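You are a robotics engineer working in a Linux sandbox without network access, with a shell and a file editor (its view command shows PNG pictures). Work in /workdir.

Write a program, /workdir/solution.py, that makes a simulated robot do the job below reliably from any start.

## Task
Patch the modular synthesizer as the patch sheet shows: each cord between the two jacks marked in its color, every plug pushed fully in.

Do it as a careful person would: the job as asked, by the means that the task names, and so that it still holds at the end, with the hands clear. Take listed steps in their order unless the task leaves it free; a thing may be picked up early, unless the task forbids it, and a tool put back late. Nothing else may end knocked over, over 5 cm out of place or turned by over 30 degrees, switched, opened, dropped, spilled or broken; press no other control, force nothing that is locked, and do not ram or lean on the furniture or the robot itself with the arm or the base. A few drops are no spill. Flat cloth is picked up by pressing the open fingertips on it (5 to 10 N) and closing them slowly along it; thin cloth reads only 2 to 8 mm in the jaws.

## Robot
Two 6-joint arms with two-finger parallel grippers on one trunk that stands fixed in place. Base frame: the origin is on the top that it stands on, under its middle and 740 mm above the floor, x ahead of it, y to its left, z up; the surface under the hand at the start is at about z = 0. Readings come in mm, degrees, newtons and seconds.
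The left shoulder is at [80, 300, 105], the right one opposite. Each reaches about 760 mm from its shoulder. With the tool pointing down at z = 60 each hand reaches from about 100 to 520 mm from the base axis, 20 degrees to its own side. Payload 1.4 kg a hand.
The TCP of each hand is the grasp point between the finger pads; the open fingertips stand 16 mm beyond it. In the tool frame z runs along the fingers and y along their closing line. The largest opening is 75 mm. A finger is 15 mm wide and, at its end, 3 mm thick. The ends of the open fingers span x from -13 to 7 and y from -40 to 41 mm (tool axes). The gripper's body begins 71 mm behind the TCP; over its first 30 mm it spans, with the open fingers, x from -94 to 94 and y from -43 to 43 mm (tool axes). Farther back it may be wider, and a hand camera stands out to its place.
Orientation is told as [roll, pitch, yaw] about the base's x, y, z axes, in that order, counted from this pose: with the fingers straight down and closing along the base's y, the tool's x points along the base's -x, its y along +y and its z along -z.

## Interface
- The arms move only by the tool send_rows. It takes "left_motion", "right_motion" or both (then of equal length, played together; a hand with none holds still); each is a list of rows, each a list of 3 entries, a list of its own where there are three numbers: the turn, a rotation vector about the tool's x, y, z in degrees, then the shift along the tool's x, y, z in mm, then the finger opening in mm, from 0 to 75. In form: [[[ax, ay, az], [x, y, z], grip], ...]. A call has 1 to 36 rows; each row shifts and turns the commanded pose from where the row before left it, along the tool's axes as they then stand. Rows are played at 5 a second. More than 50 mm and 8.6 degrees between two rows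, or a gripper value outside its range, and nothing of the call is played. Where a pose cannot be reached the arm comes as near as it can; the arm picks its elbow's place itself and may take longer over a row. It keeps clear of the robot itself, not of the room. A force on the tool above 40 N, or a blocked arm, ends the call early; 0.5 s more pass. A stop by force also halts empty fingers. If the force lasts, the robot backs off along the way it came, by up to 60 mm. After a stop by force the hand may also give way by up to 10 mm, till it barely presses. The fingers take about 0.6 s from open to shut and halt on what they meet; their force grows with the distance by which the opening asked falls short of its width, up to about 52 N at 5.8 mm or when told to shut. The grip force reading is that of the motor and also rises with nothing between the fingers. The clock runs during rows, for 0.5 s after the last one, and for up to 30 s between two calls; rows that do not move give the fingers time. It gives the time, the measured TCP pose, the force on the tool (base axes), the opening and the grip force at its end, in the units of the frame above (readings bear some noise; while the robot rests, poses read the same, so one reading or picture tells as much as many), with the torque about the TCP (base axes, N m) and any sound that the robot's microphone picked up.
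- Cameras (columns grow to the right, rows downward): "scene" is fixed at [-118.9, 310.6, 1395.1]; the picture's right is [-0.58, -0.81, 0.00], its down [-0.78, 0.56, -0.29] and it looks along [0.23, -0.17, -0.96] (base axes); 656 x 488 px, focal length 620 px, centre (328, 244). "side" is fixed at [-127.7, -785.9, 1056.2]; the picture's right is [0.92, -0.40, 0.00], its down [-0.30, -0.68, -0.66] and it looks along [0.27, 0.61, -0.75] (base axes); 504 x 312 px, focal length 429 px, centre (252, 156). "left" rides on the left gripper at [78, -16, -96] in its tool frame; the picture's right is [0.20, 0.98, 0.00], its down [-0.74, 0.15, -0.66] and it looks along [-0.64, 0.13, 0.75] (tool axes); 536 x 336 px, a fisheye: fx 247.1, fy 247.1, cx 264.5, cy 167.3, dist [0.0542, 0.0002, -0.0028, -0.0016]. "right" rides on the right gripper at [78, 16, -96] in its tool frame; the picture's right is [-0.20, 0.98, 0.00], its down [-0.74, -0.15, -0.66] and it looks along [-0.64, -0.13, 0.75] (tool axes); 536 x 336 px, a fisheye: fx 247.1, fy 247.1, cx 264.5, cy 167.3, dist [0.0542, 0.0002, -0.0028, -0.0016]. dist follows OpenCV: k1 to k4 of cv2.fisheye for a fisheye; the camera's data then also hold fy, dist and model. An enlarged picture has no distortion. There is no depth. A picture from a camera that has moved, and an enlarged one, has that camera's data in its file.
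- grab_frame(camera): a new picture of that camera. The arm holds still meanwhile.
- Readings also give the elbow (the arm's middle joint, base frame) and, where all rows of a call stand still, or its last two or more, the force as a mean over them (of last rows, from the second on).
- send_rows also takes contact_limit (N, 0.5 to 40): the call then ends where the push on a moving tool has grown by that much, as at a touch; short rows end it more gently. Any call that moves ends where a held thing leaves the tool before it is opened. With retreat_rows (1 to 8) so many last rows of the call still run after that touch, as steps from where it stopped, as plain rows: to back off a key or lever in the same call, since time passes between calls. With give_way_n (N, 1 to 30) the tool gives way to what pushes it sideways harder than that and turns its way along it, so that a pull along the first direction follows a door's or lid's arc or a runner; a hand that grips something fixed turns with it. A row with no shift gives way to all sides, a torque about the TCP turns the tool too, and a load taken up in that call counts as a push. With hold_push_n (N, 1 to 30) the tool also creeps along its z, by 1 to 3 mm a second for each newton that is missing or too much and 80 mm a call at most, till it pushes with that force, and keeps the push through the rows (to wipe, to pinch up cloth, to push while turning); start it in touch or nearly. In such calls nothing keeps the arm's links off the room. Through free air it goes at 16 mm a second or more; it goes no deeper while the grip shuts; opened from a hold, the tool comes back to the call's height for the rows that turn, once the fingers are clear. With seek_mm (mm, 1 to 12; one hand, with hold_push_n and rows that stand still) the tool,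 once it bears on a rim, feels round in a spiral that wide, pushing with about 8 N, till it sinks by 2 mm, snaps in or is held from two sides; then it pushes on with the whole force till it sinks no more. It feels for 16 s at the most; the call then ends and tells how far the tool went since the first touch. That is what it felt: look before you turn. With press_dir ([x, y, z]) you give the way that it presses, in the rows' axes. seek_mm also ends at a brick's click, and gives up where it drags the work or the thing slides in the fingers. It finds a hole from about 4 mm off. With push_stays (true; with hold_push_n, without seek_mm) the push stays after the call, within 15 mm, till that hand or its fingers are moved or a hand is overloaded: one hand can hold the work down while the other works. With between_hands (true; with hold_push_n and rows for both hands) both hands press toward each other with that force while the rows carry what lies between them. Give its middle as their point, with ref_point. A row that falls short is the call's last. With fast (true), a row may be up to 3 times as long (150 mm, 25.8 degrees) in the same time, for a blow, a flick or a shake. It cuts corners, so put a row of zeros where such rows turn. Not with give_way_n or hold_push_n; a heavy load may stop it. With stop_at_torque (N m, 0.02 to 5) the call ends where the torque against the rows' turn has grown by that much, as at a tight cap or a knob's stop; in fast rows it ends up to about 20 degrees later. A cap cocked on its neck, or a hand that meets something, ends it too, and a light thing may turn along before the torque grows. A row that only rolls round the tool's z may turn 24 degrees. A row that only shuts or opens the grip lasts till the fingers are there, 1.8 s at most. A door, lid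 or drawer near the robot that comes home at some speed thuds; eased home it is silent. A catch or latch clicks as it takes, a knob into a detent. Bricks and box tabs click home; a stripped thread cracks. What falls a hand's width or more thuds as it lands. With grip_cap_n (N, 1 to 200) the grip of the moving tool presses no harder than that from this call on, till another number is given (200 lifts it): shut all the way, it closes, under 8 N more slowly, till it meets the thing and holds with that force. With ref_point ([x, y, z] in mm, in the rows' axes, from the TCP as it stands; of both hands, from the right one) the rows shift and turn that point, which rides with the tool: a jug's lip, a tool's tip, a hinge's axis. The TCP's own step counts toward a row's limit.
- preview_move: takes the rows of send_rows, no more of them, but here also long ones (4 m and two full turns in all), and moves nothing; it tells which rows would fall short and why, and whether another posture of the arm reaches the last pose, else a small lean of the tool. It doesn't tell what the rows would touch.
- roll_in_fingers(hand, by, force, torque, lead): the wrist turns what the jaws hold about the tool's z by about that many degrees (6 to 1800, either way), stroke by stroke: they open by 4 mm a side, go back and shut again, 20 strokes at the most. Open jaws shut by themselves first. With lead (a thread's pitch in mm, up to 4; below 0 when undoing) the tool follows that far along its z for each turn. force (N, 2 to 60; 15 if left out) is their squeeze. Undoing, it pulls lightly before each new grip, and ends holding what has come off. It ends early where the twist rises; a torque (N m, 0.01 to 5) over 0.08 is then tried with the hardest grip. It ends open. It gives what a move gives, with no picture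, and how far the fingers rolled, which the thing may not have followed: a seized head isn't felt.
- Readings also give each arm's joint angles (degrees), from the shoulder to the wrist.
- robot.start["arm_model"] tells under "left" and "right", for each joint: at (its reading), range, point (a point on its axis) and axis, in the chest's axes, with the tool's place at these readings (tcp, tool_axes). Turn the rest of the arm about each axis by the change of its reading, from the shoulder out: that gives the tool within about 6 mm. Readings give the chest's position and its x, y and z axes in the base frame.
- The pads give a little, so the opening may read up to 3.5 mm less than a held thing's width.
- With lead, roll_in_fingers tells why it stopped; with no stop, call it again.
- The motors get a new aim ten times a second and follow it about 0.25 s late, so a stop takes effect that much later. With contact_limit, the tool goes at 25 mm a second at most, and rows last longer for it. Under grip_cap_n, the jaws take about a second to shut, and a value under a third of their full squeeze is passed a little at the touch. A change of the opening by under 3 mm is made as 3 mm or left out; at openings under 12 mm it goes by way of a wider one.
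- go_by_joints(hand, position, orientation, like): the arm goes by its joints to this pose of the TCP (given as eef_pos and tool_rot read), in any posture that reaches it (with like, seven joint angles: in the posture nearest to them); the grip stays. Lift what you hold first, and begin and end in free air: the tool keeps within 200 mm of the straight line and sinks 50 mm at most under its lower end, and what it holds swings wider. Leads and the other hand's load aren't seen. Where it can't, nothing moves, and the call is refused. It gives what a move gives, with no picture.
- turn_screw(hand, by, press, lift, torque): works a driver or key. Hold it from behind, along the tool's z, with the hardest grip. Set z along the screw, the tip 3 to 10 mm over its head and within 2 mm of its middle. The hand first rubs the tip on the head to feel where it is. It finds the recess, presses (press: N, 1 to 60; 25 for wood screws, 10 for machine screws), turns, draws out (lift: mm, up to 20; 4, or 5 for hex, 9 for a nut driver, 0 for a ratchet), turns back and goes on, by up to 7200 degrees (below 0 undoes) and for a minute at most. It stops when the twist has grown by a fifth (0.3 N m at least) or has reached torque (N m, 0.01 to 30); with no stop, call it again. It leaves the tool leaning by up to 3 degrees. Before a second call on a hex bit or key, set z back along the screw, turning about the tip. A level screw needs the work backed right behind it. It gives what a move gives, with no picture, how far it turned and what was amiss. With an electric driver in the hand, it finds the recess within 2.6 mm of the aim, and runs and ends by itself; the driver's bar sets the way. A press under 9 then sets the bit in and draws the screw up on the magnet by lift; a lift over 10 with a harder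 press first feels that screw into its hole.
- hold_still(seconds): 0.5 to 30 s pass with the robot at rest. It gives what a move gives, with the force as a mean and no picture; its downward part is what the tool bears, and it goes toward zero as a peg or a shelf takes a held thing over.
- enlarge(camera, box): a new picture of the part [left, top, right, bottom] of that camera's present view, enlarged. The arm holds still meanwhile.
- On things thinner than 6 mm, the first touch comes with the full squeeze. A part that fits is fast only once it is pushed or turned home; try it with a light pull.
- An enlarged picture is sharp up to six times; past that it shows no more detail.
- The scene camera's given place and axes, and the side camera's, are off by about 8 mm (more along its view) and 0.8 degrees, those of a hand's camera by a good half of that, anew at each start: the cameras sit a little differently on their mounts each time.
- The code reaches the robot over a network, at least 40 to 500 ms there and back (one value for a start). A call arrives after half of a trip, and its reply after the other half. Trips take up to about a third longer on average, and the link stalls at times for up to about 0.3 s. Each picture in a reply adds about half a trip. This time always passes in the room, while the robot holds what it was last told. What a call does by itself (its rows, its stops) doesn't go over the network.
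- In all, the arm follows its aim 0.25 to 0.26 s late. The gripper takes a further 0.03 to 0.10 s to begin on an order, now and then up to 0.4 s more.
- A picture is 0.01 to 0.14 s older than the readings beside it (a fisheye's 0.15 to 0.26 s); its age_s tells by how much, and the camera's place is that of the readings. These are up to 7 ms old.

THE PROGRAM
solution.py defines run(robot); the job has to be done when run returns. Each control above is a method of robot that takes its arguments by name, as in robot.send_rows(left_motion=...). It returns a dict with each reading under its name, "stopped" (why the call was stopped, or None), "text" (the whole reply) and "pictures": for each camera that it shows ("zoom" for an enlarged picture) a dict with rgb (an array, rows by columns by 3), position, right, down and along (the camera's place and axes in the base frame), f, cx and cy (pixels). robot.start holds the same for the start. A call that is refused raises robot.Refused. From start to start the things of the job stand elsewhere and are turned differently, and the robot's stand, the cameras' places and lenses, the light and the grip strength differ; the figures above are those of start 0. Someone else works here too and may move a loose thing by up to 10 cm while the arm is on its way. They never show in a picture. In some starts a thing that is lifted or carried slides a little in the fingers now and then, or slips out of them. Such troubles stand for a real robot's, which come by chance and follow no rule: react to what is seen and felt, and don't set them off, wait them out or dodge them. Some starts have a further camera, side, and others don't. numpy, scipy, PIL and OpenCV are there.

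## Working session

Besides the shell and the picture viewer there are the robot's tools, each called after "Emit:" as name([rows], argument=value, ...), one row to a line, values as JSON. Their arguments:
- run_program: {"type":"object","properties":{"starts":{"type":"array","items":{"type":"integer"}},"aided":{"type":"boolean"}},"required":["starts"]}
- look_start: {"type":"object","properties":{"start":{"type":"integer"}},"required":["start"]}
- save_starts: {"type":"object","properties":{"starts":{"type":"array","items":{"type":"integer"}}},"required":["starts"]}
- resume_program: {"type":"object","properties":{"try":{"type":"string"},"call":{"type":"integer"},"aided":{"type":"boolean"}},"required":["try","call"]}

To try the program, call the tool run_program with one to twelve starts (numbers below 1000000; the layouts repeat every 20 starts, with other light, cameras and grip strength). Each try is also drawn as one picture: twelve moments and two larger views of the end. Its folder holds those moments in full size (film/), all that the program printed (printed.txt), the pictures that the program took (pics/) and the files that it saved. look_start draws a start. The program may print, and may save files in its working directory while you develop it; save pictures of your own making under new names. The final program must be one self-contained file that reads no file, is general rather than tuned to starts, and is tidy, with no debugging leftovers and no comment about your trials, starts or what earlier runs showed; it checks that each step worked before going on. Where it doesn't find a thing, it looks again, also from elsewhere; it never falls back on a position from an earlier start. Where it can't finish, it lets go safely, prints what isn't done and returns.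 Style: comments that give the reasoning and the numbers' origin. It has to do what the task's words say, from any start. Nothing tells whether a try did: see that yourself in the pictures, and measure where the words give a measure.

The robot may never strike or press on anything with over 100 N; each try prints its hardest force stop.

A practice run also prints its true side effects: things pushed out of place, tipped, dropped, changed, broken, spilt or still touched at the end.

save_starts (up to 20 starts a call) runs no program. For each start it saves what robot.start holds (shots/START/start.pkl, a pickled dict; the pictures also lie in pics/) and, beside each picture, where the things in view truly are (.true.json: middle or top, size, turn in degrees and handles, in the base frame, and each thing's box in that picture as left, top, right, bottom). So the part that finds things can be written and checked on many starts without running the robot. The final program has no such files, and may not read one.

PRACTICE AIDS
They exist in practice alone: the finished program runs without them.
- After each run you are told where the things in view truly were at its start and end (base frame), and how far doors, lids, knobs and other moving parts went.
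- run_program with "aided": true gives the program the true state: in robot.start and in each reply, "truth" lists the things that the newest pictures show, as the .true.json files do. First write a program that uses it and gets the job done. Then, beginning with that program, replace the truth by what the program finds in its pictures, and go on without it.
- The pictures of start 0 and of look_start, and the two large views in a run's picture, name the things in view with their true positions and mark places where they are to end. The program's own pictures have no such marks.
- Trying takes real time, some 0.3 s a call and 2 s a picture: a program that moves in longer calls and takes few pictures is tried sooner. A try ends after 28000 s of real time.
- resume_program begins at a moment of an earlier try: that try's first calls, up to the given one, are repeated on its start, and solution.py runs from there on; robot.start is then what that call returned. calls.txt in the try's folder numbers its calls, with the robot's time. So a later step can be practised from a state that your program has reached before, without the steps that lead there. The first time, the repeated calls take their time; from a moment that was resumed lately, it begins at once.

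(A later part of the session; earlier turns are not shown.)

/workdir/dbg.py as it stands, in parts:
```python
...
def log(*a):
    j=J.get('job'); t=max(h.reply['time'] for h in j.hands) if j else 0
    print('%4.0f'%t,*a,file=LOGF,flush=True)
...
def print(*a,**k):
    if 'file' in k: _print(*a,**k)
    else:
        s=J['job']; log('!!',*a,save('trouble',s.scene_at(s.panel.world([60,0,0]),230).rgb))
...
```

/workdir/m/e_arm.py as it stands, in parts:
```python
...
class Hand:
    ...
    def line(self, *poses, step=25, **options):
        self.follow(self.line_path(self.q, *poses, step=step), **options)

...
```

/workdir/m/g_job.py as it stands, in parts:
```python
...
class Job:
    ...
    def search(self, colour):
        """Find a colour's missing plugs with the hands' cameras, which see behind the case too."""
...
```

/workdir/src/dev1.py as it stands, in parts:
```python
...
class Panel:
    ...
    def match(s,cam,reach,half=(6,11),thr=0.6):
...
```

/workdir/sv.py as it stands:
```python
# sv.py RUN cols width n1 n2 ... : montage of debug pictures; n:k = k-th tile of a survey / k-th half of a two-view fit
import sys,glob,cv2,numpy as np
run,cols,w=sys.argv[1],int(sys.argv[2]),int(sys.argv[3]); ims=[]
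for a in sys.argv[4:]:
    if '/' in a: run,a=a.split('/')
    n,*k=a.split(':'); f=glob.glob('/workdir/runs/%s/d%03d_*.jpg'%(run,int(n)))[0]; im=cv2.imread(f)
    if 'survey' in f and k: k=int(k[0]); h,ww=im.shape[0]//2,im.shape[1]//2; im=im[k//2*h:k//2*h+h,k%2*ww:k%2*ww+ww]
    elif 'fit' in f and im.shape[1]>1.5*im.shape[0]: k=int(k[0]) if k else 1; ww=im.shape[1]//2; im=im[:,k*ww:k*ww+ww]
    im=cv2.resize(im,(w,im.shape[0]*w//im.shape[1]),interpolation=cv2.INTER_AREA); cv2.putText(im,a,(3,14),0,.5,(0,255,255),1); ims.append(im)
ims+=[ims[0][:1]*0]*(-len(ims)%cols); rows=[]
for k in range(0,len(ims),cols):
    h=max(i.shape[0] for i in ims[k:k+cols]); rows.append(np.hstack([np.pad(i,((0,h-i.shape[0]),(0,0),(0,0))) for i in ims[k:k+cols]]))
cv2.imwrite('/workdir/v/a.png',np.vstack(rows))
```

```bash
cd /workdir; cat > sw.py <<'E'
import glob,re,sys
# swing statistics: force sequences
for f in sorted(glob.glob('runs/02[3-9]_*/log.txt')+glob.glob('runs/03*/log.txt')):
    L=open(f).read().split('\n'); seq=[]; held=''; ok=0; bad=[]
    for i,l in enumerate(L):
        m=re.match(r' *(\d+) +([\d.]+)>(-?\d+)',l)
        if m: seq.append('%s>%s'%m.groups()[1:]); continue
        if seq:
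            if 'left the tool' in l: bad.append((l[:4],held,' '.join(seq)))
            else: ok+=1
            if len(sys.argv)>1 and sys.argv[1] in f: print('   ',l[:4],held,' '.join(seq),'->',re.sub(' +',' ',l[4:70]))
            seq=[]
        if 'held' in l and '[' in l and 'TEXT' not in l: held=re.sub(' +',' ',l[10:45])
    print(f,ok,len(bad))
    for b in bad: print('   BAD',*b)
E
python3 sw.py 026_start500; awk '$2>=885 && $2<=920' runs/026_start500/calls.txt | cut -c1-200
```

```text
runs/023_start22/log.txt 16 1
   BAD  999 held 54 [-12 14] 0,1 a55 s0.25 w12 1.5>-4
runs/023_start66/log.txt 19 0
runs/024_start303/log.txt 12 0
runs/024_start308/log.txt 24 0
runs/024_start311/log.txt 19 10
   BAD 2311 held 128 [-6 10] 1,1 a17 s0.35 w13. 1.5>27 2.2>23 2.8>21 3.5>17 4.0>14 4.6>9 5.1>5
   BAD 2724 held 169 [-3 11] -1,-0 a20 s0.28 w1 1.5>24 2.1>20 2.5>15 2.8>9 3.1>4 3.4>-2
   BAD 2791 held 174 [ 1 12] -1,0 a27 s0.31 w13 1.5>33 2.0>29 2.5>24 2.9>19 3.2>12 3.3>5
   BAD 2858 held 179 [-1 12] -1,1 a24 s0.35 w13 1.5>22 2.0>17 2.4>13
   BAD 2928 held 184 [-2 12] -1,1 a29 s0.34 w13 1.5>18 2.2>15
   BAD 3004 held 189 [-2 7] -1,1 a17 s0.33 w13 1.5>31 2.2>27 2.7>20 2.7>14
   BAD 3086 held 195 [-2 13] -1,1 a29 s0.35 w13 1.5>13
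   BAD 3417 held 214 [-3 9] -0,0 a23 s0.39 w13 1.5>27 1.9>22 2.4>19 3.0>14
   BAD 3487 held 219 [-1 14] -0,0 a28 s0.36 w13 1.5>23 1.8>18 2.1>14 2.7>10 3.3>4
   BAD 3877 held 247 [-5 15] 0,1 a31 s0.23 w12. 1.5>18 1.2>12 1.3>5
runs/024_start315/log.txt 40 1
   BAD 2330 held 147 [-6 15] -0,-1 a9 s0.27 w11 1.5>17 0.8>8 0.4>1 0.3>-3
runs/024_start317/log.txt 13 0
runs/025_start401/log.txt 4 0
runs/025_start404/log.txt 6 0
runs/025_start406/log.txt 4 0
runs/025_start409/log.txt 5 0
runs/025_start412/log.txt 4 0
runs/025_start418/log.txt 4 1
   BAD  304 held 12 [-5 11] 1,1 a11 s0.27 w13.4 1.5>28 2.0>22 2.2>18 2.6>13 2.9>7 3.1>2
     161 held 5 [-6 8] -0,-0 a26 s0.36 w13. 1.5>23 1.8>16 1.9>9 2.0>2 1.9>-1 ->  held 6 [-12 16] -1,1 a65 s0.30 w12.8 a26 T[0]/3
     268 held 12 [-7 10] -0,-1 a12 s0.33 w13 1.5>29 2.2>25 2.9>20 3.1>13 3.2>8 3.5>2 3.7>-3 ->  held 13 [-11 12] -0,0 a57 s0.31 w12.8 a12 T[10]/10
     552 held 30 [-6 6] 0,-0 a25 s0.23 w13. 1.5>21 2.0>15 2.1>9 2.3>3 2.5>1 3.2>-0 ->  held 31 [-10 11] 1,0 a66 s0.25 w13.0 a25 T[2]/1
     673 held 38 [-8 13] 1,0 a12 s0.23 w13.5 1.5>23 1.8>16 1.8>11 2.2>7 2.7>3 3.2>-2 ->  held 39 [-11 15] 1,0 a57 s0.30 w12.8 a12 T[8]/10
     791 held 46 [-8 9] 0,0 a25 s0.23 w13.7 1.5>20 2.2>16 2.8>7 2.4>-1 ->  held 47 [-12 14] 1,-0 a62 s0.27 w12.8 a25 T[2]/5
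     891 held 53 [-9 8] 0,0 a27 s0.26 w13.3 1.5>23 2.2>22 2.9>17 3.3>14 4.0>12 ->  TEXT ['stops so far: 2, the hardest at 40 N', 'stopped in row 4 (
     988 held 60 [-9 13] 1,0 a11 s0.25 w13.3 1.5>26 2.2>23 2.9>19 3.5>12 3.5>6 3.6>3 4.3>-1 ->  held 61 [-10 11] 1,-0 a53 s0.32 w12.8 a11 T[14]/14
    1269 held 78 [-6 9] -0,-0 a26 s0.29 w13 1.5>18 2.0>14 2.5>9 2.7>-2 ->  held 79 [-11 16] -1,0 a62 s0.27 w12.8 a26 T[3]/5
    1427 held 92 [-5 9] -0,-0 a26 s0.33 w13 1.5>19 2.1>15 2.5>12 3.2>6 3.5>-1 ->  held 93 [-9 14] -1,1 a57 s0.32 w12.8 a26 T[10]/10
    1592 held 106 [-7 13] 0,-0 a10 s0.29 w13 1.5>27 2.1>22 2.4>14 2.3>5 1.9>-2 ->  held 107 [-11 16] -1,1 a65 s0.29 w12.8 a10 T[1]/2
    1699 held 113 [-6 10] 0,-1 a22 s0.24 w13 1.5>21 2.0>12 1.7>9 2.3>6 3.0>2 3.5>-1 ->  TEXT ['stops so far: 3, the hardest at 40 N', 'stopped in row 3 (
    1780 held 119 [-5 13] -0,-0 a-11 s0.30 w 1.5>39 2.0>33 2.2>27 2.3>20 2.4>12 2.2>8 2.8>4 3.3>-2 ->  TEXT ['stops so far: 3, the hardest at 40 N', 'stopped in row 4 (
    1860 held 125 [-7 10] -0,-0 a2 s0.30 w13 1.5>32 1.8>25 1.8>18 1.8>12 2.1>10 2.8>9 ->  TEXT ['stops so far: 3, the hardest at 40 N', 'stopped in row 4 (
    1998 held 133 [-5 6] 0,-0 a19 s0.33 w13 1.5>24 1.8>20 2.3>17 2.9>14 3.6>8 3.8>-3 ->  held 134 [-9 12] -1,0 a66 s0.28 w12.8 a19 T[0]/1
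    2162 held 147 [-7 9] -0,-0 a21 s0.30 w1 1.5>22 2.1>16 2.3>13 2.9>9 3.5>6 4.1>1 4.6>-3 ->  held 148 [-11 12] -0,0 a58 s0.32 w12.8 a21 T[8]/8
    2328 held 161 [-8 9] -0,-0 a17 s0.31 w1 1.5>23 1.9>20 2.6>17 3.3>6 ->  TEXT ['stops so far: 3, the hardest at 40 N', 'stopped in row 4 (
    2458 held 172 [-4 12] -0,-0 a22 s0.28 w1 1.5>20 1.9>16 2.3>12 2.8>7 3.2>2 3.5>-3 ->  held 173 [-8 16] 0,0 a56 s0.31 w12.6 a22 T[12]/11
    2501 held 176 [-8 17] -0,-1 a20 s0.29 w1 1.5>9 0.8>7 1.5>5 2.2>2 2.9>0 ->  TEXT ['stops so far: 3, the hardest at 40 N', 'stopped in row 3 (
    2630 held 187 [-6 10] 0,-0 a25 s0.26 w13 1.5>19 2.2>12 2.2>1 1.5>-2 ->  held 188 [-11 16] 1,0 a64 s0.25 w12.8 a25 T[0]/3
    2751 held 195 [-5 4] 1,-0 a26 s0.25 w13 1.5>19 1.4>15 1.9>10 2.2>7 2.8>1 3.2>-2 ->  held 196 [-12 11] 0,0 a56 s0.31 w12.8 a26 T[10]/11
    2924 held 208 [-8 10] -0,0 a21 s0.32 w13 1.5>21 2.2>16 2.6>10 2.7>-0 2.2>-3 ->  held 209 [-12 15] -1,1 a70 s0.27 w13.0 a21 T[]/4
    3076 held 222 [-6 10] -0,-0 a13 s0.29 w1 1.5>24 1.5>18 1.7>10 1.6>5 1.8>2 2.5>-0 3.0>-4 ->  held 223 [-9 11] 0,1 a72 s0.27 w12.8 a13 T[]/4
    3203 held 230 [-4 7] 0,-1 a8 s0.26 w13. 1.5>33 2.0>29 2.4>24 2.8>20 3.2>13 3.3>9 3.8>4 4.3>0 4.8>-3 ->  held 231 [-9 12] -0,0 a60 s0.29 w12.8 a8 T[]/7
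    3332 held 238 [-2 11] 0,-0 a-21 s0.36 w1 1.5>46 2.1>43 2.8>39 3.3>36 4.0>33 4.7>23 ->  TEXT ['stops so far: 4, the hardest at 40 N', 'stopped in row 3 (
    3416 held 244 [-8 6] 1,-0 a12 s0.26 w13 1.5>28 1.9>22 2.2>18 2.6>15 3.3>10 3.7>4 3.8>-2 ->  held 245 [-11 8] 0,1 a50 s0.22 w12.2 a12 T[21]/12
    3699 held 276 [-7 8] 1,-0 a32 s0.32 w13 1.5>23 2.0>18 2.2>14 2.8>9 3.1>6 3.8>1 4.2>-11 ->  TEXT ['stops so far: 4, the hardest at 40 N', 'stopped in row 1 (
runs/026_start500/log.txt 18 8
   BAD  891 held 53 [-9 8] 0,0 a27 s0.26 w13.3 1.5>23 2.2>22 2.9>17 3.3>14 4.0>12
   BAD 1699 held 113 [-6 10] 0,-1 a22 s0.24 w13 1.5>21 2.0>12 1.7>9 2.3>6 3.0>2 3.5>-1
   BAD 1780 held 119 [-5 13] -0,-0 a-11 s0.30 w 1.5>39 2.0>33 2.2>27 2.3>20 2.4>12 2.2>8 2.8>4 3.3>-2
   BAD 1860 held 125 [-7 10] -0,-0 a2 s0.30 w13 1.5>32 1.8>25 1.8>18 1.8>12 2.1>10 2.8>9
   BAD 2328 held 161 [-8 9] -0,-0 a17 s0.31 w1 1.5>23 1.9>20 2.6>17 3.3>6
   BAD 2501 held 176 [-8 17] -0,-1 a20 s0.29 w1 1.5>9 0.8>7 1.5>5 2.2>2 2.9>0
   BAD 3332 held 238 [-2 11] 0,-0 a-21 s0.36 w1 1.5>46 2.1>43 2.8>39 3.3>36 4.0>33 4.7>23
   BAD 3699 held 276 [-7 8] 1,-0 a32 s0.32 w13 1.5>23 2.0>18 2.2>14 2.8>9 3.1>6 3.8>1 4.2>-11
runs/026_start502/log.txt 12 0
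runs/026_start507/log.txt 6 1
   BAD 1133 held 57 [-6 10] 1,0 a-14 s0.24 w13. 1.5>43 2.2>41 2.9>40 3.6>37 4.3>29 4.1>18 3.5>15
runs/026_start510/log.txt 16 2
   BAD 1726 held 83 [-10 13] -0,-1 a32 s0.24 w 1.5>4 1.2>4 1.9>3 2.6>1
   BAD 2515 held 143 [-7 9] 1,0 a19 s0.28 w13. 1.5>26 2.2>21 2.6>14 2.7>9 3.0>6
runs/026_start515/log.txt 12 0
runs/026_start516/log.txt 12 0
514 885.4 s send_rows
515 886.8 s send_rows
516 888.3 s send_rows
517 889.7 s send_rows
518 891.1 s send_rows
519 892.9 s send_rows
520 893.7 s go_by_joints
521 893.8 s enlarge
522 900.1 s send_rows
523 901.3 s send_rows
524 903.4 s send_rows
525 905.0 s send_rows
526 905.9 s go_by_joints
527 906.0 s enlarge
528 907.8 s send_rows
529 914.7 s send_rows
530 915.5 s go_by_joints
531 915.8 s enlarge
532 916.7 s grab_frame
533 917.1 s enlarge
534 917.9 s enlarge
535 918.1 s enlarge
536 918.3 s enlarge
537 918.4 s enlarge
```

```bash
cd /workdir; python3 sv.py 026_start500 2 750 54 55; sed -n 1,60p runs/026_start500/printed.txt | cut -c1-200 | head -20; ls runs/026_start500 | grep -v '^[dk][0-9]' ; ls runs/026_start500/film | head -20
```

```text
calls.txt
film
film.png
log.txt
pics
printed.txt
solution.py
00_0s.png
01_89s.png
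02_199s.png
03_373s.png
04_703s.png
05_917s.png
06_1257s.png
07_1726s.png
08_2352s.png
09_2747s.png
10_3209s.png
11_3704s.png
```

View /workdir/v/a.png

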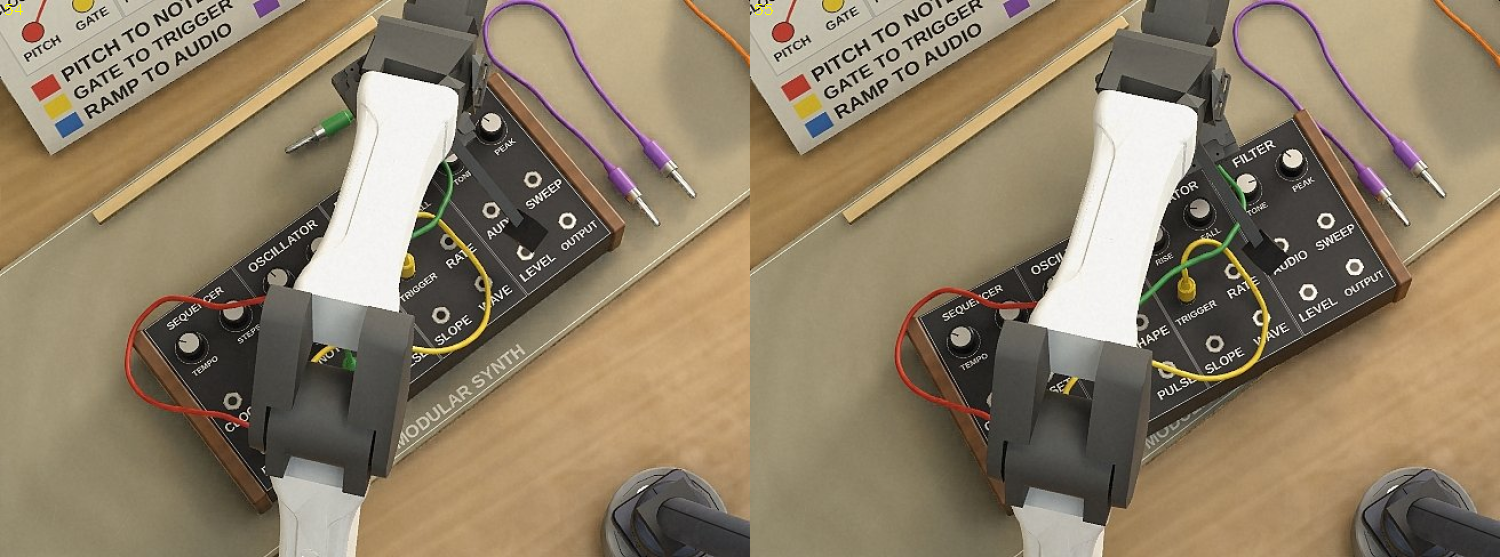

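```bash
cd /workdir; awk '$2>=1698 && $2<=1718' runs/026_start500/calls.txt | tr '\n' ';'; echo; awk '$1>=1690 && $1<=1718' runs/026_start500/log.txt | cut -c1-150;  awk '$2>=1132 && $2<=1155' runs/026_start507/calls.txt | tr '\n' ';'; echo; awk '$1>=1280 && $1<=1530' runs/026_start507/log.txt | grep -v "fell short) [0-9]" | cut -c1-250 | head -70
```

```text
1068 1698.7 s send_rows;1069 1700.5 s send_rows;1070 1701.3 s go_by_joints;1071 1701.4 s enlarge;1072 1703.1 s send_rows;1073 1704.5 s send_rows;1074 1706.5 s send_rows;1075 1714.4 s send_rows;1076 1715.2 s send_rows;1077 1716.0 s go_by_joints;1078 1716.1 s enlarge;1079 1717.0 s enlarge;1080 1717.2 s enlarge;1081 1717.3 s enlarge;1082 1717.5 s enlarge;
1692   1.5>21
1693   2.0>12
1694   1.7>9
1696   2.3>6
1697   3.0>2
1699   3.5>-1
1699 TEXT ['stops so far: 3, the hardest at 40 N', 'stopped in row 3 (right hand): the held thing left the tool; the commanded pose is now the measure
1701 !! Trying again: the right arm stopped (stopped in row 3 (right hand): the held thing left the tool; the commanded pose is now the measured one).
1716 SURVEY 115 5/5 o[ 292 -119  -45] az259 r-1 z7 real 2178
1716  pick r 
546 1133.3 s send_rows;547 1135.5 s send_rows;548 1136.6 s go_by_joints;549 1137.0 s enlarge;550 1139.1 s send_rows;551 1140.8 s send_rows;552 1143.1 s send_rows;553 1150.8 s send_rows;554 1152.0 s go_by_joints;555 1152.3 s enlarge;556 1153.7 s enlarge;557 1154.2 s enlarge;558 1154.8 s enlarge;
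1281    pushed 14 n2 18.9 
1283    in az 180
1289    settle [-2.3  1.4 -1.6]
1305    pushed 33.5 n6 24.8 
1309    back 4.75 66
1309 !! Trying again: the plug is not home in back jack 8. 67
1323 SURVEY 68 6/6 real 1549
1323  reach 2
1343    back 13.5 69
1353    settle [-1.  -0.  -1.5]
1361    took l [-3  4] 0,0 a67 s0.00 az 100 w12.9
1361  enter 4
1372    no bearings
1372   PANEL MOVED [215.4  45.7  61. ]
1372    missed: the synthesizer has moved
1390      held 70 [-4  7] 0,0 a58 s0.24 w12.9 a67 T[10]/15
1390  enter 4
1404    no bearings
1404   PANEL MOVED [273.3 -18.7  61. ]
1404    missed: the synthesizer has moved
1423      held 71 [-4  7] -2,-13 a84 s0.23 w12.9 a58 T[11]/12
1423  enter 3
1435    no bearings
1435   PANEL MOVED [299.9   5.6  61. ]
1435    missed: the synthesizer has moved
1453      held 72 [-3  6] 1,1 a66 s0.27 w12.9 a84 T[9]/9
1453  enter 3
1464    no bearings
1464   PANEL MOVED [296.4  -0.1  61. ]
1464    missed: the synthesizer has moved
1470 !! Trying again: the green plug would not go into front jack 4. 73
1472  lay left g[205 -30 -45] az260 r0
1487 TEXT ['stops so far: 1', 'stopped in row 4 (left hand): the arm was blocked (hand on something outside); the commanded pose is now the measured one']
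1489 !! Trying again: the left arm stopped (stopped in row 4 (left hand): the arm was blocked (hand on something outside); the commanded pose is now the measured one). 74
1489 TEXT ['left hand out of reach, approached as far as the arm can: row 1 (row 1: joint 4 at its end (1 is at the shoulder); short by 19.0 mm and 5.0 degrees)', 'stops so far: 1']
1491 !! Trying again: the left arm stopped (fell short). 75
1491 TEXT ['left hand out of reach, approached as far as the arm can: row 1 (row 1: joint 4 at its end (1 is at the shoulder); short by 20.0 mm and 5.0 degrees)', 'stops so far: 1']
1493 !! Trying again: the left arm stopped (fell short). 76
1493 TEXT ['left hand out of reach, approached as far as the arm can: row 1 (row 1: joint 4 at its end (1 is at the shoulder); short by 19.0 mm and 5.0 degrees)', 'stops so far: 1']
1495 !! Trying again: the left arm stopped (fell short). 77
1495 TEXT ['left hand out of reach, approached as far as the arm can: row 1 (row 1: joint 4 at its end (1 is at the shoulder); short by 20.0 mm and 5.0 degrees)', 'stops so far: 1']
1497 !! Trying again: the left arm stopped (fell short). 78
1497 TEXT ['left hand out of reach, approached as far as the arm can: row 1 (row 1: joint 4 at its end (1 is at the shoulder); short by 19.0 mm and 5.0 degrees)', 'stops so far: 1']
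1499 !! Trying again: the left arm stopped (fell short). 79
1499 TEXT ['left hand out of reach, approached as far as the arm can: row 1 (row 1: joint 4 at its end (1 is at the shoulder); short by 19.0 mm and 5.0 degrees)', 'stops so far: 1']
1502 !! Trying again: the left arm stopped (fell short). 80
1502 TEXT ['left hand out of reach, approached as far as the arm can: row 1 (row 1: joint 4 at its end (1 is at the shoulder); short by 19.0 mm and 5.0 degrees)', 'stops so far: 1']
1504 !! Trying again: the left arm stopped (fell short). 81
1504 TEXT ['left hand out of reach, approached as far as the arm can: row 1 (row 1: joint 4 at its end (1 is at the shoulder); short by 19.0 mm and 5.0 degrees)', 'stops so far: 1']
1506 !! Trying again: the left arm stopped (fell short). 82
1506 TEXT ['left hand out of reach, approached as far as the arm can: row 1 (row 1: joint 4 at its end (1 is at the shoulder); short by 20.0 mm and 5.0 degrees)', 'stops so far: 1']
1508 !! Trying again: the left arm stopped (fell short). 83
1508 TEXT ['left hand out of reach, approached as far as the arm can: row 1 (row 1: joint 4 at its end (1 is at the shoulder); short by 19.0 mm and 5.0 degrees)', 'stops so far: 1']
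1510 !! Trying again: the left arm stopped (fell short). 84
1510 TEXT ['left hand out of reach, approached as far as the arm can: row 1 (row 1: joint 4 at its end (1 is at the shoulder); short by 18.0 mm and 5.0 degrees)', 'stops so far: 1']
1512 !! Trying again: the left arm stopped (fell short). 85
1512 TEXT ['left hand out of reach, approached as far as the arm can: row 1 (row 1: joint 4 at its end (1 is at the shoulder); short by 18.0 mm and 5.0 degrees)', 'stops so far: 1']
1514 !! Trying again: the left arm stopped (fell short). 86
1514 TEXT ['left hand out of reach, approached as far as the arm can: row 1 (row 1: joint 4 at its end (1 is at the shoulder); short by 20.0 mm and 5.0 degrees)', 'stops so far: 1']
1516 !! Trying again: the left arm stopped (fell short). 87
1516 TEXT ['left hand out of reach, approached as far as the arm can: row 1 (row 1: joint 4 at its end (1 is at the shoulder); short by 20.0 mm and 5.0 degrees)', 'stops so far: 1']
1518 !! Trying again: the left arm stopped (fell short). 88
1518 TEXT ['left hand out of reach, approached as far as the arm can: row 1 (row 1: joint 4 at its end (1 is at the shoulder); short by 20.0 mm and 5.0 degrees)', 'stops so far: 1']
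1521 !! Trying again: the left arm stopped (fell short). 89
1521 TEXT ['left hand out of reach, approached as far as the arm can: row 1 (row 1: joint 4 at its end (1 is at the shoulder); short by 20.0 mm and 5.0 degrees)', 'stops so far: 1']
1523 !! Trying again: the left arm stopped (fell short). 90
1523 TEXT ['left hand out of reach, approached as far as the arm can: row 1 (row 1: joint 4 at its end (1 is at the shoulder); short by 19.0 mm and 5.0 degrees)', 'stops so far: 1']
1525 !! Trying again: the left arm stopped (fell short). 91
1525 TEXT ['left hand out of reach, approached as far as the arm can: row 1 (row 1: joint 4 at its end (1 is at the shoulder); short by 19.0 mm and 5.0 degrees)', 'stops so far: 1']
1527 !! Trying again: the left arm stopped (fell short). 92
```

```bash
cd /workdir; python3 sv.py 026_start507 3 500 53:1 57 58 59:1 59:2 67 68:1 68:2 69 73 74
```

```text
(no output)
```

View /workdir/v/a.png

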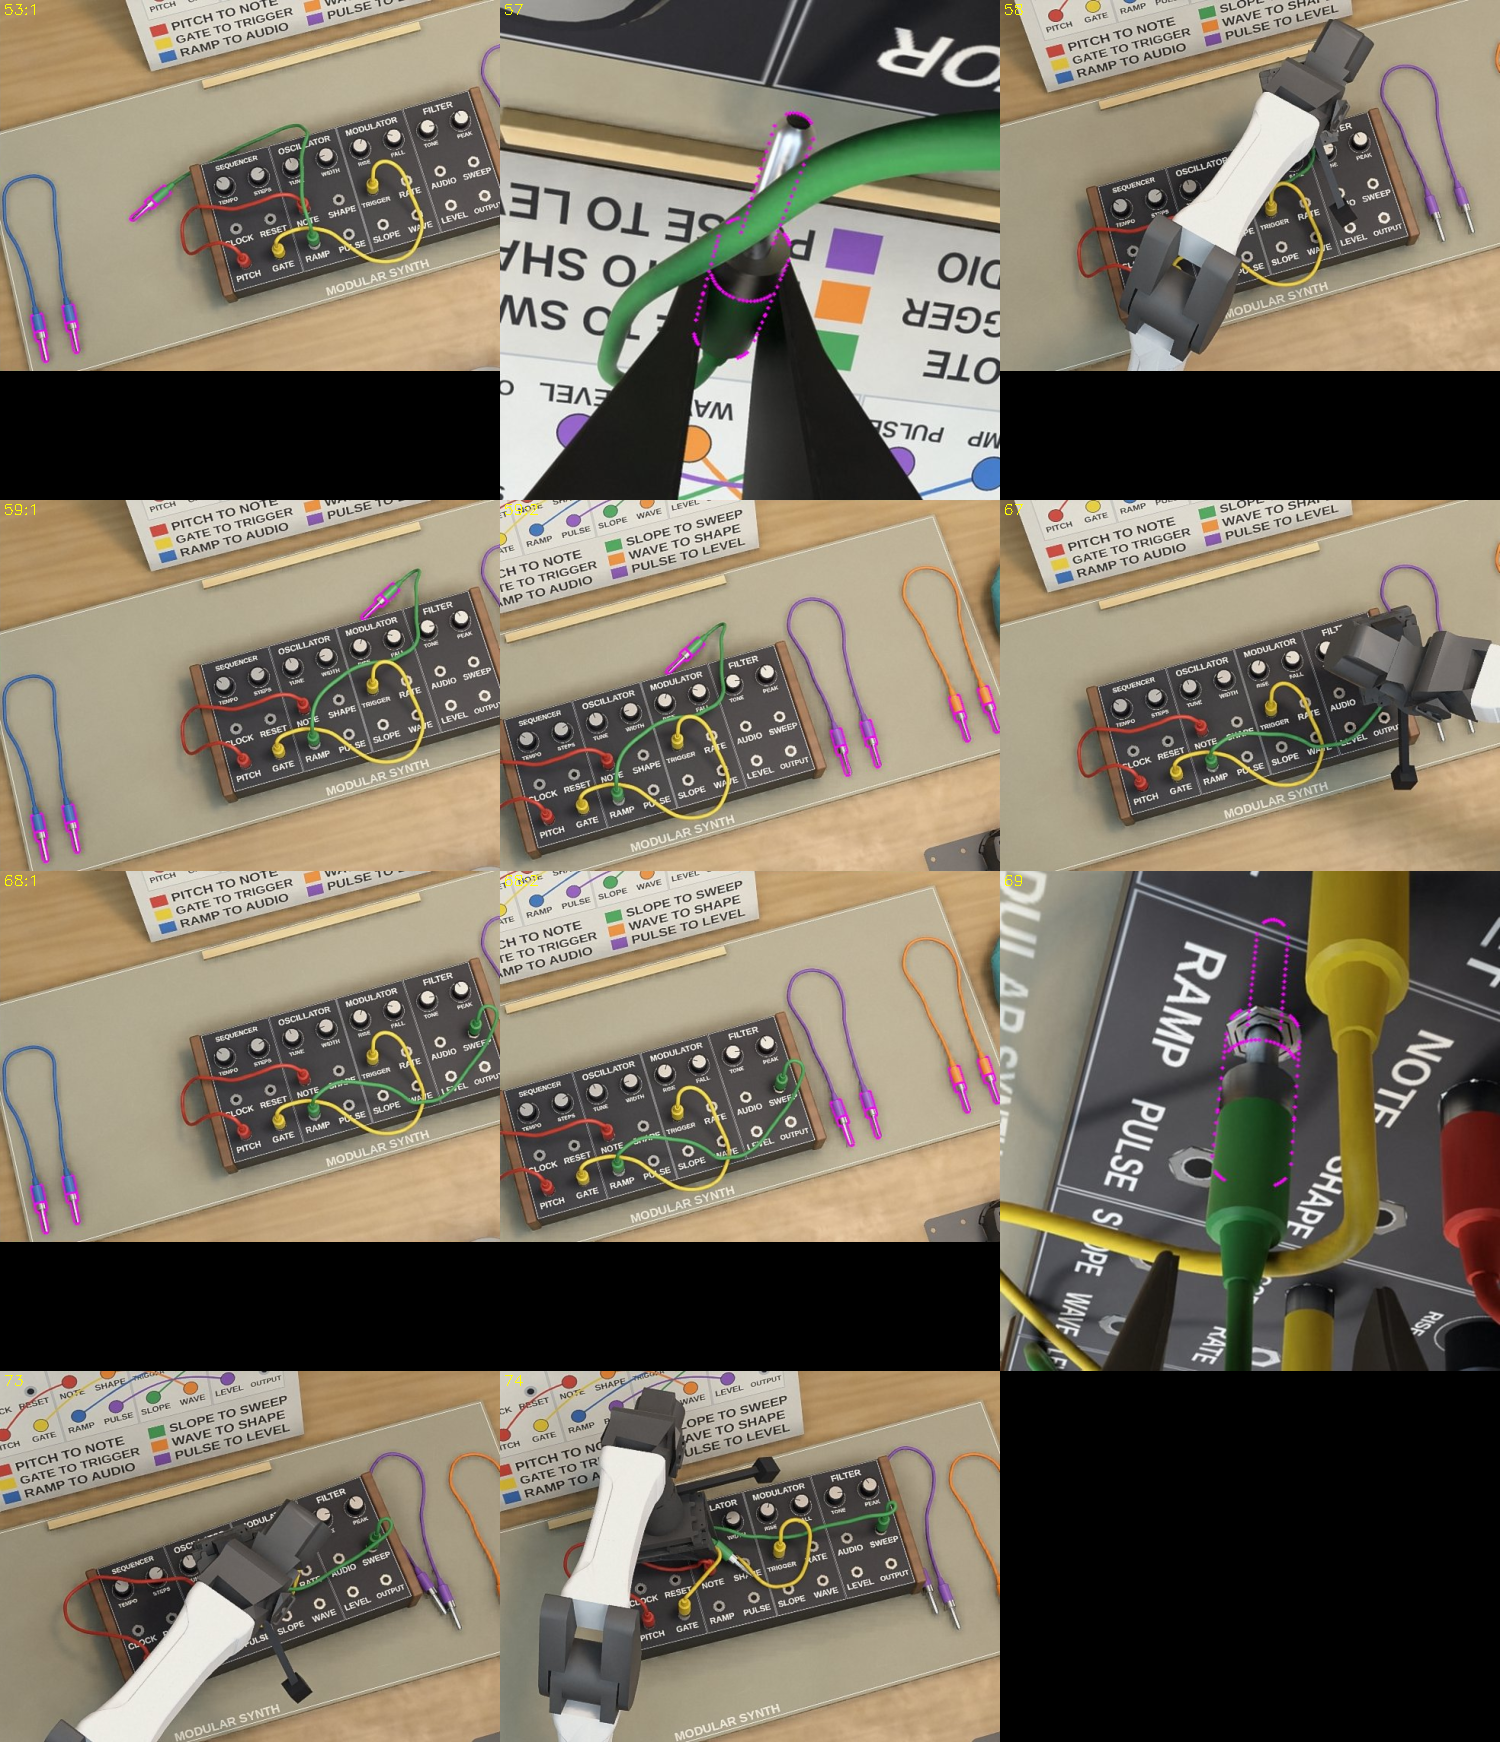

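```bash
cd /workdir; cat m/c_plug.py
```

```text
# ------------------------------------------------------------------------------------ the plugs
# A quarter-inch plug, measured from its tip: the shaft, a metal collar, the coloured barrel and
# a tapered strain relief. Collar and barrel are equally thick.

COLLAR, BARREL, MIDDLE, RELIEF, PLUG_END = 30.0, 38.5, 50.0, 61.0, 72.0
SHAFT_RADIUS, BARREL_RADIUS = 3.175, 7.0
# Each colour's range of hue, and the saturation that the beige mat itself shows in that range.
COLOURS = {'red': (-15, 11, 0.1), 'orange': (19, 35, 0.3), 'yellow': (42, 66, 0.25),
           'green': (90, 155, 0.1), 'blue': (200, 240, 0.1), 'purple': (255, 310, 0.1)}


def colourfulness(rgb, colour):
    """How strongly each pixel shows this colour, from 0 to about 0.7."""
    low, high, floor = COLOURS[colour]
    red, green, blue = cv2.split(rgb.astype(np.float32))
    # In glare the red of orange is cut off. It would pass for yellow, which has less blue in it.
    glare = np.clip((red - 238) / 12, 0, 1) * np.clip((blue / (green + 1) - 0.38) / 0.08, 0, 1)
    red += glare * (green < 245) * np.maximum(2 * green - blue - red, 0)
    hue, saturation, value = cv2.split(cv2.cvtColor(np.dstack([red, green, blue]),
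                                                    cv2.COLOR_RGB2HSV))
    beyond = np.abs(wrapped(hue - (low + high) / 2)) - (high - low) / 2
    saturation = saturation * value / (value + 12)  # the hue of a nearly black pixel is noise
    return np.clip(1 - beyond / 6, 0, 1) * np.maximum(saturation - floor, 0)


def tint_of(view, colour):
    if colour not in view.maps:
        view.maps[colour] = colourfulness(view.rgb, colour)
    return view.maps[colour]


@dataclass
class Plug:
    colour: str
    middle: np.ndarray  # of the barrel
    way: np.ndarray  # unit vector toward the tip
    score: float = 0.0

    def at(self, from_tip):
        return self.middle + np.multiply.outer(MIDDLE - np.asarray(from_tip, float), self.way)

    def is_like(self, other):
        return bool(self.colour == other.colour and norm(self.middle - other.middle) < 15
                    and self.way @ other.way > 0.7)

    def moved_along_sight(self, eye, by):
        """The pose that looks the same from the eye, with the tip so much farther along its way."""
        sight = self.at(0) - eye
        tip, sight = sight * (1 + by / (sight @ self.way)), unit(self.at(BARREL) - eye)
        depth = np.sqrt(max(BARREL ** 2 - norm(np.cross(tip, sight)) ** 2, 0))
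        way = unit(tip - sight * (tip @ sight - depth))
        return Plug(self.colour, eye + tip - MIDDLE * way, way, self.score)

    def seen_from(self, p, R):
        return Plug(self.colour, (self.middle - p) @ R, self.way @ R, self.score)

    def carried_by(self, p, R):
        return Plug(self.colour, p + R @ self.middle, R @ self.way, self.score)


def outline():
    """The plug's edges in pieces of five points, and whether each piece bounds the colour.

    A point is: distance from the tip, offset to the side, offset toward the camera, the same for
    an end face (whose far rim is the outline if it is turned to the camera), offset along the
    picture of the axis; then the outward direction, as to the side and along the axis.
    """
    pieces, t = [], np.linspace(0, 1, 5)

    def add(coloured, *columns):
        pieces.append((np.stack(np.broadcast_arrays(*columns), -1), coloured))

    for side in (-1, 1):
        for start in (3, 12, 21):
            add(False, start + 7 * t, side * SHAFT_RADIUS, 0, 0, 0, side, 0)
        add(False, COLLAR + 1 + 6 * t, side * BARREL_RADIUS, 0, 0, 0, side, 0)
        for start in (BARREL + 1, MIDDLE):
            add(True, start + 10 * t, side * BARREL_RADIUS, 0, 0, 0, side, 0)
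        angle = side * np.radians(40 * t)
        add(False, SHAFT_RADIUS, SHAFT_RADIUS * np.sin(angle), 0, 0, SHAFT_RADIUS * np.cos(angle),
            np.sin(angle), np.cos(angle))
        for start in (5, 35):
            angle = side * np.radians(start + 25 * t)
            add(True, BARREL, BARREL_RADIUS * np.sin(angle), BARREL_RADIUS * np.cos(angle),
                0, 0, 0, 1)
        angle = side * np.radians(42 + 22 * t)
        across, depth = BARREL_RADIUS * np.sin(angle), BARREL_RADIUS * np.cos(angle)
        add(False, COLLAR, across, 0, depth, 0, 0, 1)
        add(True, RELIEF, across, 0, -depth, 0, 0, -1)
    return np.concatenate([p for p, _ in pieces]), np.array([c for _, c in pieces])


OUTLINE, COLOURED = outline()
FLANKS = COLOURED & (OUTLINE[::5, 6] == 0)  # the barrel's sides, which fingers on it partly hide


def outline_points(view, middles, ways):
    """The outline's points and outward directions for many poses of a plug."""
    sight = unit(middles - view.p)
    facing = np.sum(sight * ways, -1, keepdims=True)
    side = unit(np.cross(ways, sight))
    near, along = unit(facing * ways - sight), unit(ways - facing * sight)
    directions = np.stack([ways, side, near, near * np.sign(facing), along], 1)
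    offsets = np.c_[MIDDLE - OUTLINE[:, 0], OUTLINE[:, 1:5]]
    return middles[:, None] + offsets @ directions, OUTLINE[:, 5:] @ np.stack([side, along], 1)


def edge_strengths(view, colour, middles, ways, width):
    """For many poses, the contrast across each piece of the outline, width mm to either side."""
    blur = round(max(0.6, 0.6 * width * view.f / norm(middles[0] - view.p)), 1)
    if blur not in view.maps:
        # The logarithm makes an edge in the gripper's shadow count as much as one in the light.
        view.maps[blur] = cv2.GaussianBlur(np.log(view.rgb + np.float32(20)) / 3, (0, 0), blur)
    if (colour, blur) not in view.maps:
        view.maps[colour, blur] = cv2.GaussianBlur(tint_of(view, colour), (0, 0), blur)
    points, outward = outline_points(view, middles, ways)
    inside, outside = points - width * outward, points + width * outward
    step = np.dstack([view.sample(layer, inside) - view.sample(layer, outside)
                      for layer in (view.maps[colour, blur], view.maps[blur])])
    step = step * (view.sees(inside) & view.sees(outside))[..., None]
    step = step.reshape(len(middles), -1, 5, 4).mean(2)
    return np.where(COLOURED, step[..., 0], norm(step[..., 1:]))


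def softened(strengths):
    """Roots keep a single strong edge from outvoting many weak ones."""
    return np.sign(strengths) * np.sqrt(np.abs(strengths) + 0.01) - 0.1


def outline_score(strengths, metal, flanks=1.0):
    return np.average(softened(strengths), -1, np.select([FLANKS, COLOURED], [flanks, 1], metal))


def fit_plug(views, guess, side, spread, widths, tries=600, flanks=1.0):
    """The pose near a guess whose outline fits the views best, by ever narrower random trials.

    spread is how far the guess may be off: in mm along the plug, toward side and across both,
    then in degrees toward side and across. widths go from coarse to fine.
    """
    side = unit(side - guess.way * (side @ guess.way))
    frame = np.array([guess.way, side, np.cross(guess.way, side)])
    rng, spread = np.random.default_rng(0), np.array(spread, float)
    mean, scatter = np.zeros(5), np.eye(5)
    for width in np.repeat(widths, 3):
        trials = rng.multivariate_normal(mean, scatter, tries)
        x = trials * spread
        middles, ways = guess.middle + x[:, :3] @ frame, heading(x[:, 3], x[:, 4]) @ frame
        # At a coarse width the shaft's reflections would mislead, so the colour leads there.
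        scores = np.mean([outline_score(edge_strengths(view, guess.colour, middles, ways, width),
                                        0.4 if width > 1 else 1.0, flanks) for view in views], 0)
        order = np.argsort(0.004 * (trials ** 2).sum(1) - scores)[:tries // 10]
        mean = trials[order[:tries // 30]].mean(0)
        scatter = 1.5 * np.cov(trials[order].T) + np.diag(np.minimum(
            0.25 * width * np.array([1, 1, 1, 2, 2]) / spread, 0.5) ** 2)
    best = order[:tries // 30]
    return Plug(guess.colour, middles[best].mean(0), unit(ways[best].mean(0)), scores[order[0]])


# Patches of a plug (from, to, offsets to the side) and what its colour counts there: the barrel,
# the strain relief, beside the relief, the shaft. These weights and those in likeness come from
# a logistic fit to labelled pictures.
PATCHES = [(42, 58, (-5, -2.5, 0, 2.5, 5), 9), (64, 72, (-1.5, 0, 1.5), 7), (65, 71, (-8, 8), -6),
           (6, 26, (-1.5, 1.5), -11)]


def in_sight(view, colour, points):
    """For each point, 1 if it is in the picture and no cord of another colour covers it."""
    if (colour, 'others') not in view.maps:
        others = np.max([tint_of(view, other) for other in COLOURS if other != colour], 0)
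        view.maps[colour, 'others'] = np.clip((0.25 - others) / 0.1, 0, 1)
    return view.sample(view.maps[colour, 'others'], points)


def colouring(view, colour, middles, ways):
    """For many poses, how well the colour keeps to the barrel and the cord: 16 at best."""
    axes = np.stack([ways, unit(np.cross(ways, middles - view.p))], 1)
    total, level = 0, None
    for start, end, offsets, weight in PATCHES:
        points = middles[:, None] + np.array(list(itertools.product(
            MIDDLE - np.linspace(start, end, 6), offsets))) @ axes
        tints = view.sample(tint_of(view, colour), points)
        if level is None:  # a highlight halves the barrel's own saturation
            level = 0.5 * np.percentile(tints, 85, 1)[:, None] + 0.02
        washed_out = (view.sample(view.rgb, points)[..., :2] > [232, 212]).all(-1) & (tints < level)
        free = in_sight(view, colour, points) * ~washed_out
        # What is covered or lost in glare counts a little, as if it were half coloured.
        total += weight * np.average(free * np.minimum(tints / level, 1) + (1 - free) / 2, 1,
                                     0.1 + 0.9 * free)
    return total


def likeness(view, plug):
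    """The log odds that a plug is truly there: both its barrel and its metal have to show."""
    pose = plug.middle[None], plug.way[None]
    strengths = edge_strengths(view, plug.colour, *pose, 1.0)[0]
    free = in_sight(view, plug.colour, outline_points(view, *pose)[0]).reshape(-1, 5).mean(1)
    parts = [max((softened(strengths) * free)[part].sum() / (0.3 + 0.7 * free)[part].sum(), 0)
             for part in (COLOURED, ~COLOURED)]
    return 45 * np.sqrt(np.prod(parts)) + colouring(view, plug.colour, *pose)[0] - 21


def lying_plugs(view, colour, panel):
    """What may be plugs of a colour on the mat or the panel, with their likeness as the score."""
    per_mm = view.f / norm(view.at_height(view.size / 2, MAT_TOP) - view.p)
    # A barrel is a spot of colour that is wider than the cord and narrower than the table.
    spots = cv2.GaussianBlur(tint_of(view, colour), (0, 0), 4 * per_mm)
    spots -= cv2.GaussianBlur(spots, (0, 0), 12 * per_mm)
    highest = cv2.dilate(spots, np.ones((int(14 * per_mm) | 1,) * 2))
    peaks = sorted(np.argwhere((spots == highest) & (spots > 0.01)), key=lambda p: -spots[tuple(p)])
    along, across, azimuth = np.mgrid[-4:7:4, -3:4:3, 0:360:10].reshape(3, -1)
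    ways, guesses = heading(azimuth), []
    shifts = along[:, None] * ways + across[:, None] * heading(azimuth + 90)
    for row, column in peaks[:16]:
        on_top, on_mat = (view.at_height([column, row], z + BARREL_RADIUS)
                          for z in (PANEL_TOP, MAT_TOP))
        if panel.local(on_mat)[0] > MAT_BACK + 30:  # the sheet has coloured spots too
            continue
        # Near the case's edge a spot may be on top of it or down beside it.
        inside = -panel.beside(on_top)
        for spot in [on_top] * int(inside > -2) + [on_mat] * int(inside < 8):
            middles = spot + shifts
            scores = 45 * outline_score(edge_strengths(view, colour, middles, ways, 2.5), 0.7) \
                + 0.5 * colouring(view, colour, middles, ways)
            turned = ways @ ways[scores.argmax()] < -0.7  # the other way round is tried as well
            guesses += [Plug(colour, middles[k], ways[k], scores[k])
                        for k in (scores.argmax(), np.where(turned, scores, -np.inf).argmax())]
    found = []
    for guess in sorted(guesses, key=lambda plug: -plug.score)[:5]:
        if guess.score > 8:
            plug = fit_plug([view], guess, np.cross(UP, guess.way), [3, 2, 1, 10, 10], (2, 1), 150)
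            sunk = max(-panel.distance(plug.at([2, 15, 30, 45, 60])).min(), 0)  # into the case
            plug.score = likeness(view, plug) - 0.4 * sunk
            # The wooden cheeks are orange too, and as wide as a barrel.
            sight = plug.middle + np.outer(np.arange(-8, 90, 4), unit(view.p - plug.middle))
            if panel.cheeks(sight).min() > 0.5 and view.sees(plug.at([15, 68])).all():
                found.append(plug)
    return found


def colour_share(view, plug):
    """How much of a standing plug shows its colour from above; a half if cords cover it."""
    points = plug.at([BARREL + 8, RELIEF])[:, None] + 4 * heading(np.arange(0, 360, 30))
    free = in_sight(view, plug.colour, points) > 0.5
    coloured = view.sample(tint_of(view, plug.colour), points) > 0.08
    return coloured[free].mean() if free.mean() > 0.5 else 0.5


def drawn_back(view, plug):
    """How far the barrel is seen behind this pose, along its axis; None if it isn't seen."""
    shifts = np.arange(-8, 26, 0.25)
    scores = outline_score(edge_strengths(view, plug.colour, plug.at(MIDDLE + shifts),
                                          np.tile(plug.way, (len(shifts), 1)), 0.8), 0.0)
    return shifts[scores.argmax()] if scores.max() > 0.12 else None
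```

```bash
cd /workdir; cat > sw2.py <<'E'
import glob,re,sys,numpy as np
import matplotlib; matplotlib.use('Agg')
E
python3 -c "import matplotlib" ; cat > sw2.py <<'E'
import glob,re,sys,numpy as np,cv2
rows=[]
for f in sorted(glob.glob('runs/02[3-9]_*/log.txt')+glob.glob('runs/03*/log.txt')):
    L=open(f).read().split('\n'); seq=[]; held=None; col=''; hand=''
    for i,l in enumerate(L):
        m=re.match(r' *(\d+) +([\d.]+)>(-?\d+)',l)
        if m: seq.append((float(m[2]),int(m[3]))); continue
        h=re.search(r'held \d+ \[ *(-?\d+) +(-?\d+)\] \S+ a(-?\d+) s(\S+) w([\d.]+)',l)
        h=h and [float(x) for x in h.groups()]
        if seq and held:
            if 'left the tool' in l: rows.append((f[5:-8],int(l[:4]),hand,held,None,seq))
            elif h: rows.append((f[5:-8],int(l[:4]),hand,held,h,seq))
            seq=[]
        if h: held=h
        m=re.search(r' pick ([lr])',l)
        if m: hand=m[1]
if __name__=='__main__':
  import collections
  by=collections.defaultdict(list)
  for r in rows: by[r[0]].append(r)
  for k,v in by.items():
    g=[r for r in v if r[4] and r[3][2]<40]
    print(k,len(v),'bad',sum(r[4] is None for r in v),'init',np.mean([r[3][:3] for r in g],0).round(1),'w',np.mean([r[3][4] for r in g]).round(2),'final',np.mean([r[4][:3] for r in g],0).round(1),'w',np.mean([r[4][4] for r in g]).round(2),'F',np.mean([max(s[0] for s in r[5]) for r in g]).round(1))
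  S=22; im=np.full((30*S,2*34*S,3),255,np.uint8)
  def P(x,z,k): return int((x+24+34*k)*S),int((z+6)*S)
  for k in (0,1):
    cv2.polylines(im,[np.array([P(*p,k) for p in [(-30,-10),(-17,4),(-6,16),(5,16),(7,4),(9,-10)]])],False,(0,0,0),1)
    for x in range(-20,10,5): cv2.putText(im,str(x),P(x,23,k),0,.5,(0,0,0))
    for z in range(0,22,5): cv2.putText(im,str(z),P(-23,z,k),0,.5,(0,0,0))
  rs=np.random.default_rng(0)
  for r in rows:
    j=rs.uniform(-.4,.4,2); x,z,a=r[3][:3]
    c=(0,0,255) if r[4] is None else (0,160,255) if r[4][2]<56 else (0,160,0)
    def seg(x,z,a,k):
        d=np.array([np.cos(np.radians(a)),np.sin(np.radians(a))]); p=np.array([x,z])+j
        cv2.circle(im,P(*p,k),4,c,-1); cv2.line(im,P(*p,k),P(*(p+d*1.2),k),c,1)
    seg(x,z,a,0)
    if r[4]: seg(*r[4][:3],1)
  cv2.imwrite('v/a.png',im)
E
python3 sw2.py
```

```text
023_start22 17 bad 1 init [-3.9  8.7 18.2] w 13.35 final [-7.8 12.9 59.4] w 12.74 F 2.3
023_start66 19 bad 0 init [-3.6 10.5 19.2] w 13.41 final [-7.8 15.8 62.6] w 12.82 F 3.0
024_start303 12 bad 0 init [-4.1 10.1 13.2] w 13.45 final [-7.  13.2 66.8] w 12.65 F 2.9
024_start308 24 bad 0 init [-3.9 10.8 18.6] w 13.22 final [-6.9 13.7 63.7] w 12.61 F 2.3
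024_start311 29 bad 10 init [-2.6 11.1 11.6] w 13.28 final [-4.8 14.2 55.8] w 12.69 F 2.7
024_start315 41 bad 1 init [-3.3 11.7 18.2] w 12.95 final [-4.5 13.  30.3] w 12.58 F 1.7
024_start317 13 bad 0 init [-4.   9.5 19.2] w 13.5 final [-7.7 13.8 65.5] w 12.67 F 2.2
025_start401 4 bad 0 init [-1.7  8.3 19.7] w 13.3 final [-4.7 12.3 66.7] w 12.8 F 2.6
025_start404 6 bad 0 init [-4.2  9.7 17.8] w 13.32 final [-7.8 13.5 63. ] w 12.63 F 2.2
025_start406 4 bad 0 init [-1.8 11.8  7. ] w 13.28 final [-5.8 16.2 69.2] w 12.73 F 3.5
025_start409 5 bad 0 init [-4.4 11.2 16. ] w 13.3 final [-7.6 16.8 66. ] w 12.66 F 2.3
025_start412 4 bad 0 init [-3.   8.  25.5] w 13.38 final [-5.5 10.2 68.2] w 12.8 F 3.2
025_start418 5 bad 1 init [-3.   8.5 26.2] w 13.35 final [-7.  12.5 63.8] w 12.75 F 2.8
026_start500 26 bad 8 init [-6.4  9.1 18.9] w 13.42 final [-10.5  13.2  60.9] w 12.78 F 3.3
026_start502 12 bad 0 init [-6.1  9.3 18.2] w 13.53 final [-10.2  14.   64.5] w 12.62 F 2.3
026_start507 7 bad 1 init [-6.3  9.7 18.8] w 13.5 final [-9.3 12.8 62.8] w 12.77 F 2.7
026_start510 18 bad 2 init [-5.8  9.1 18.3] w 13.5 final [-10.4  13.2  64.9] w 12.75 F 2.9
026_start515 12 bad 0 init [-5.8  8.7 18.2] w 13.41 final [-9.2 12.3 62.9] w 12.62 F 2.4
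026_start516 12 bad 0 init [-6.1  9.7 18.2] w 13.5 final [-9.8 13.5 64.3] w 12.87 F 2.8Traceback (most recent call last):
  File "<string>", line 1, in <module>
    import matplotlib
ModuleNotFoundError: No module named 'matplotlib'
```

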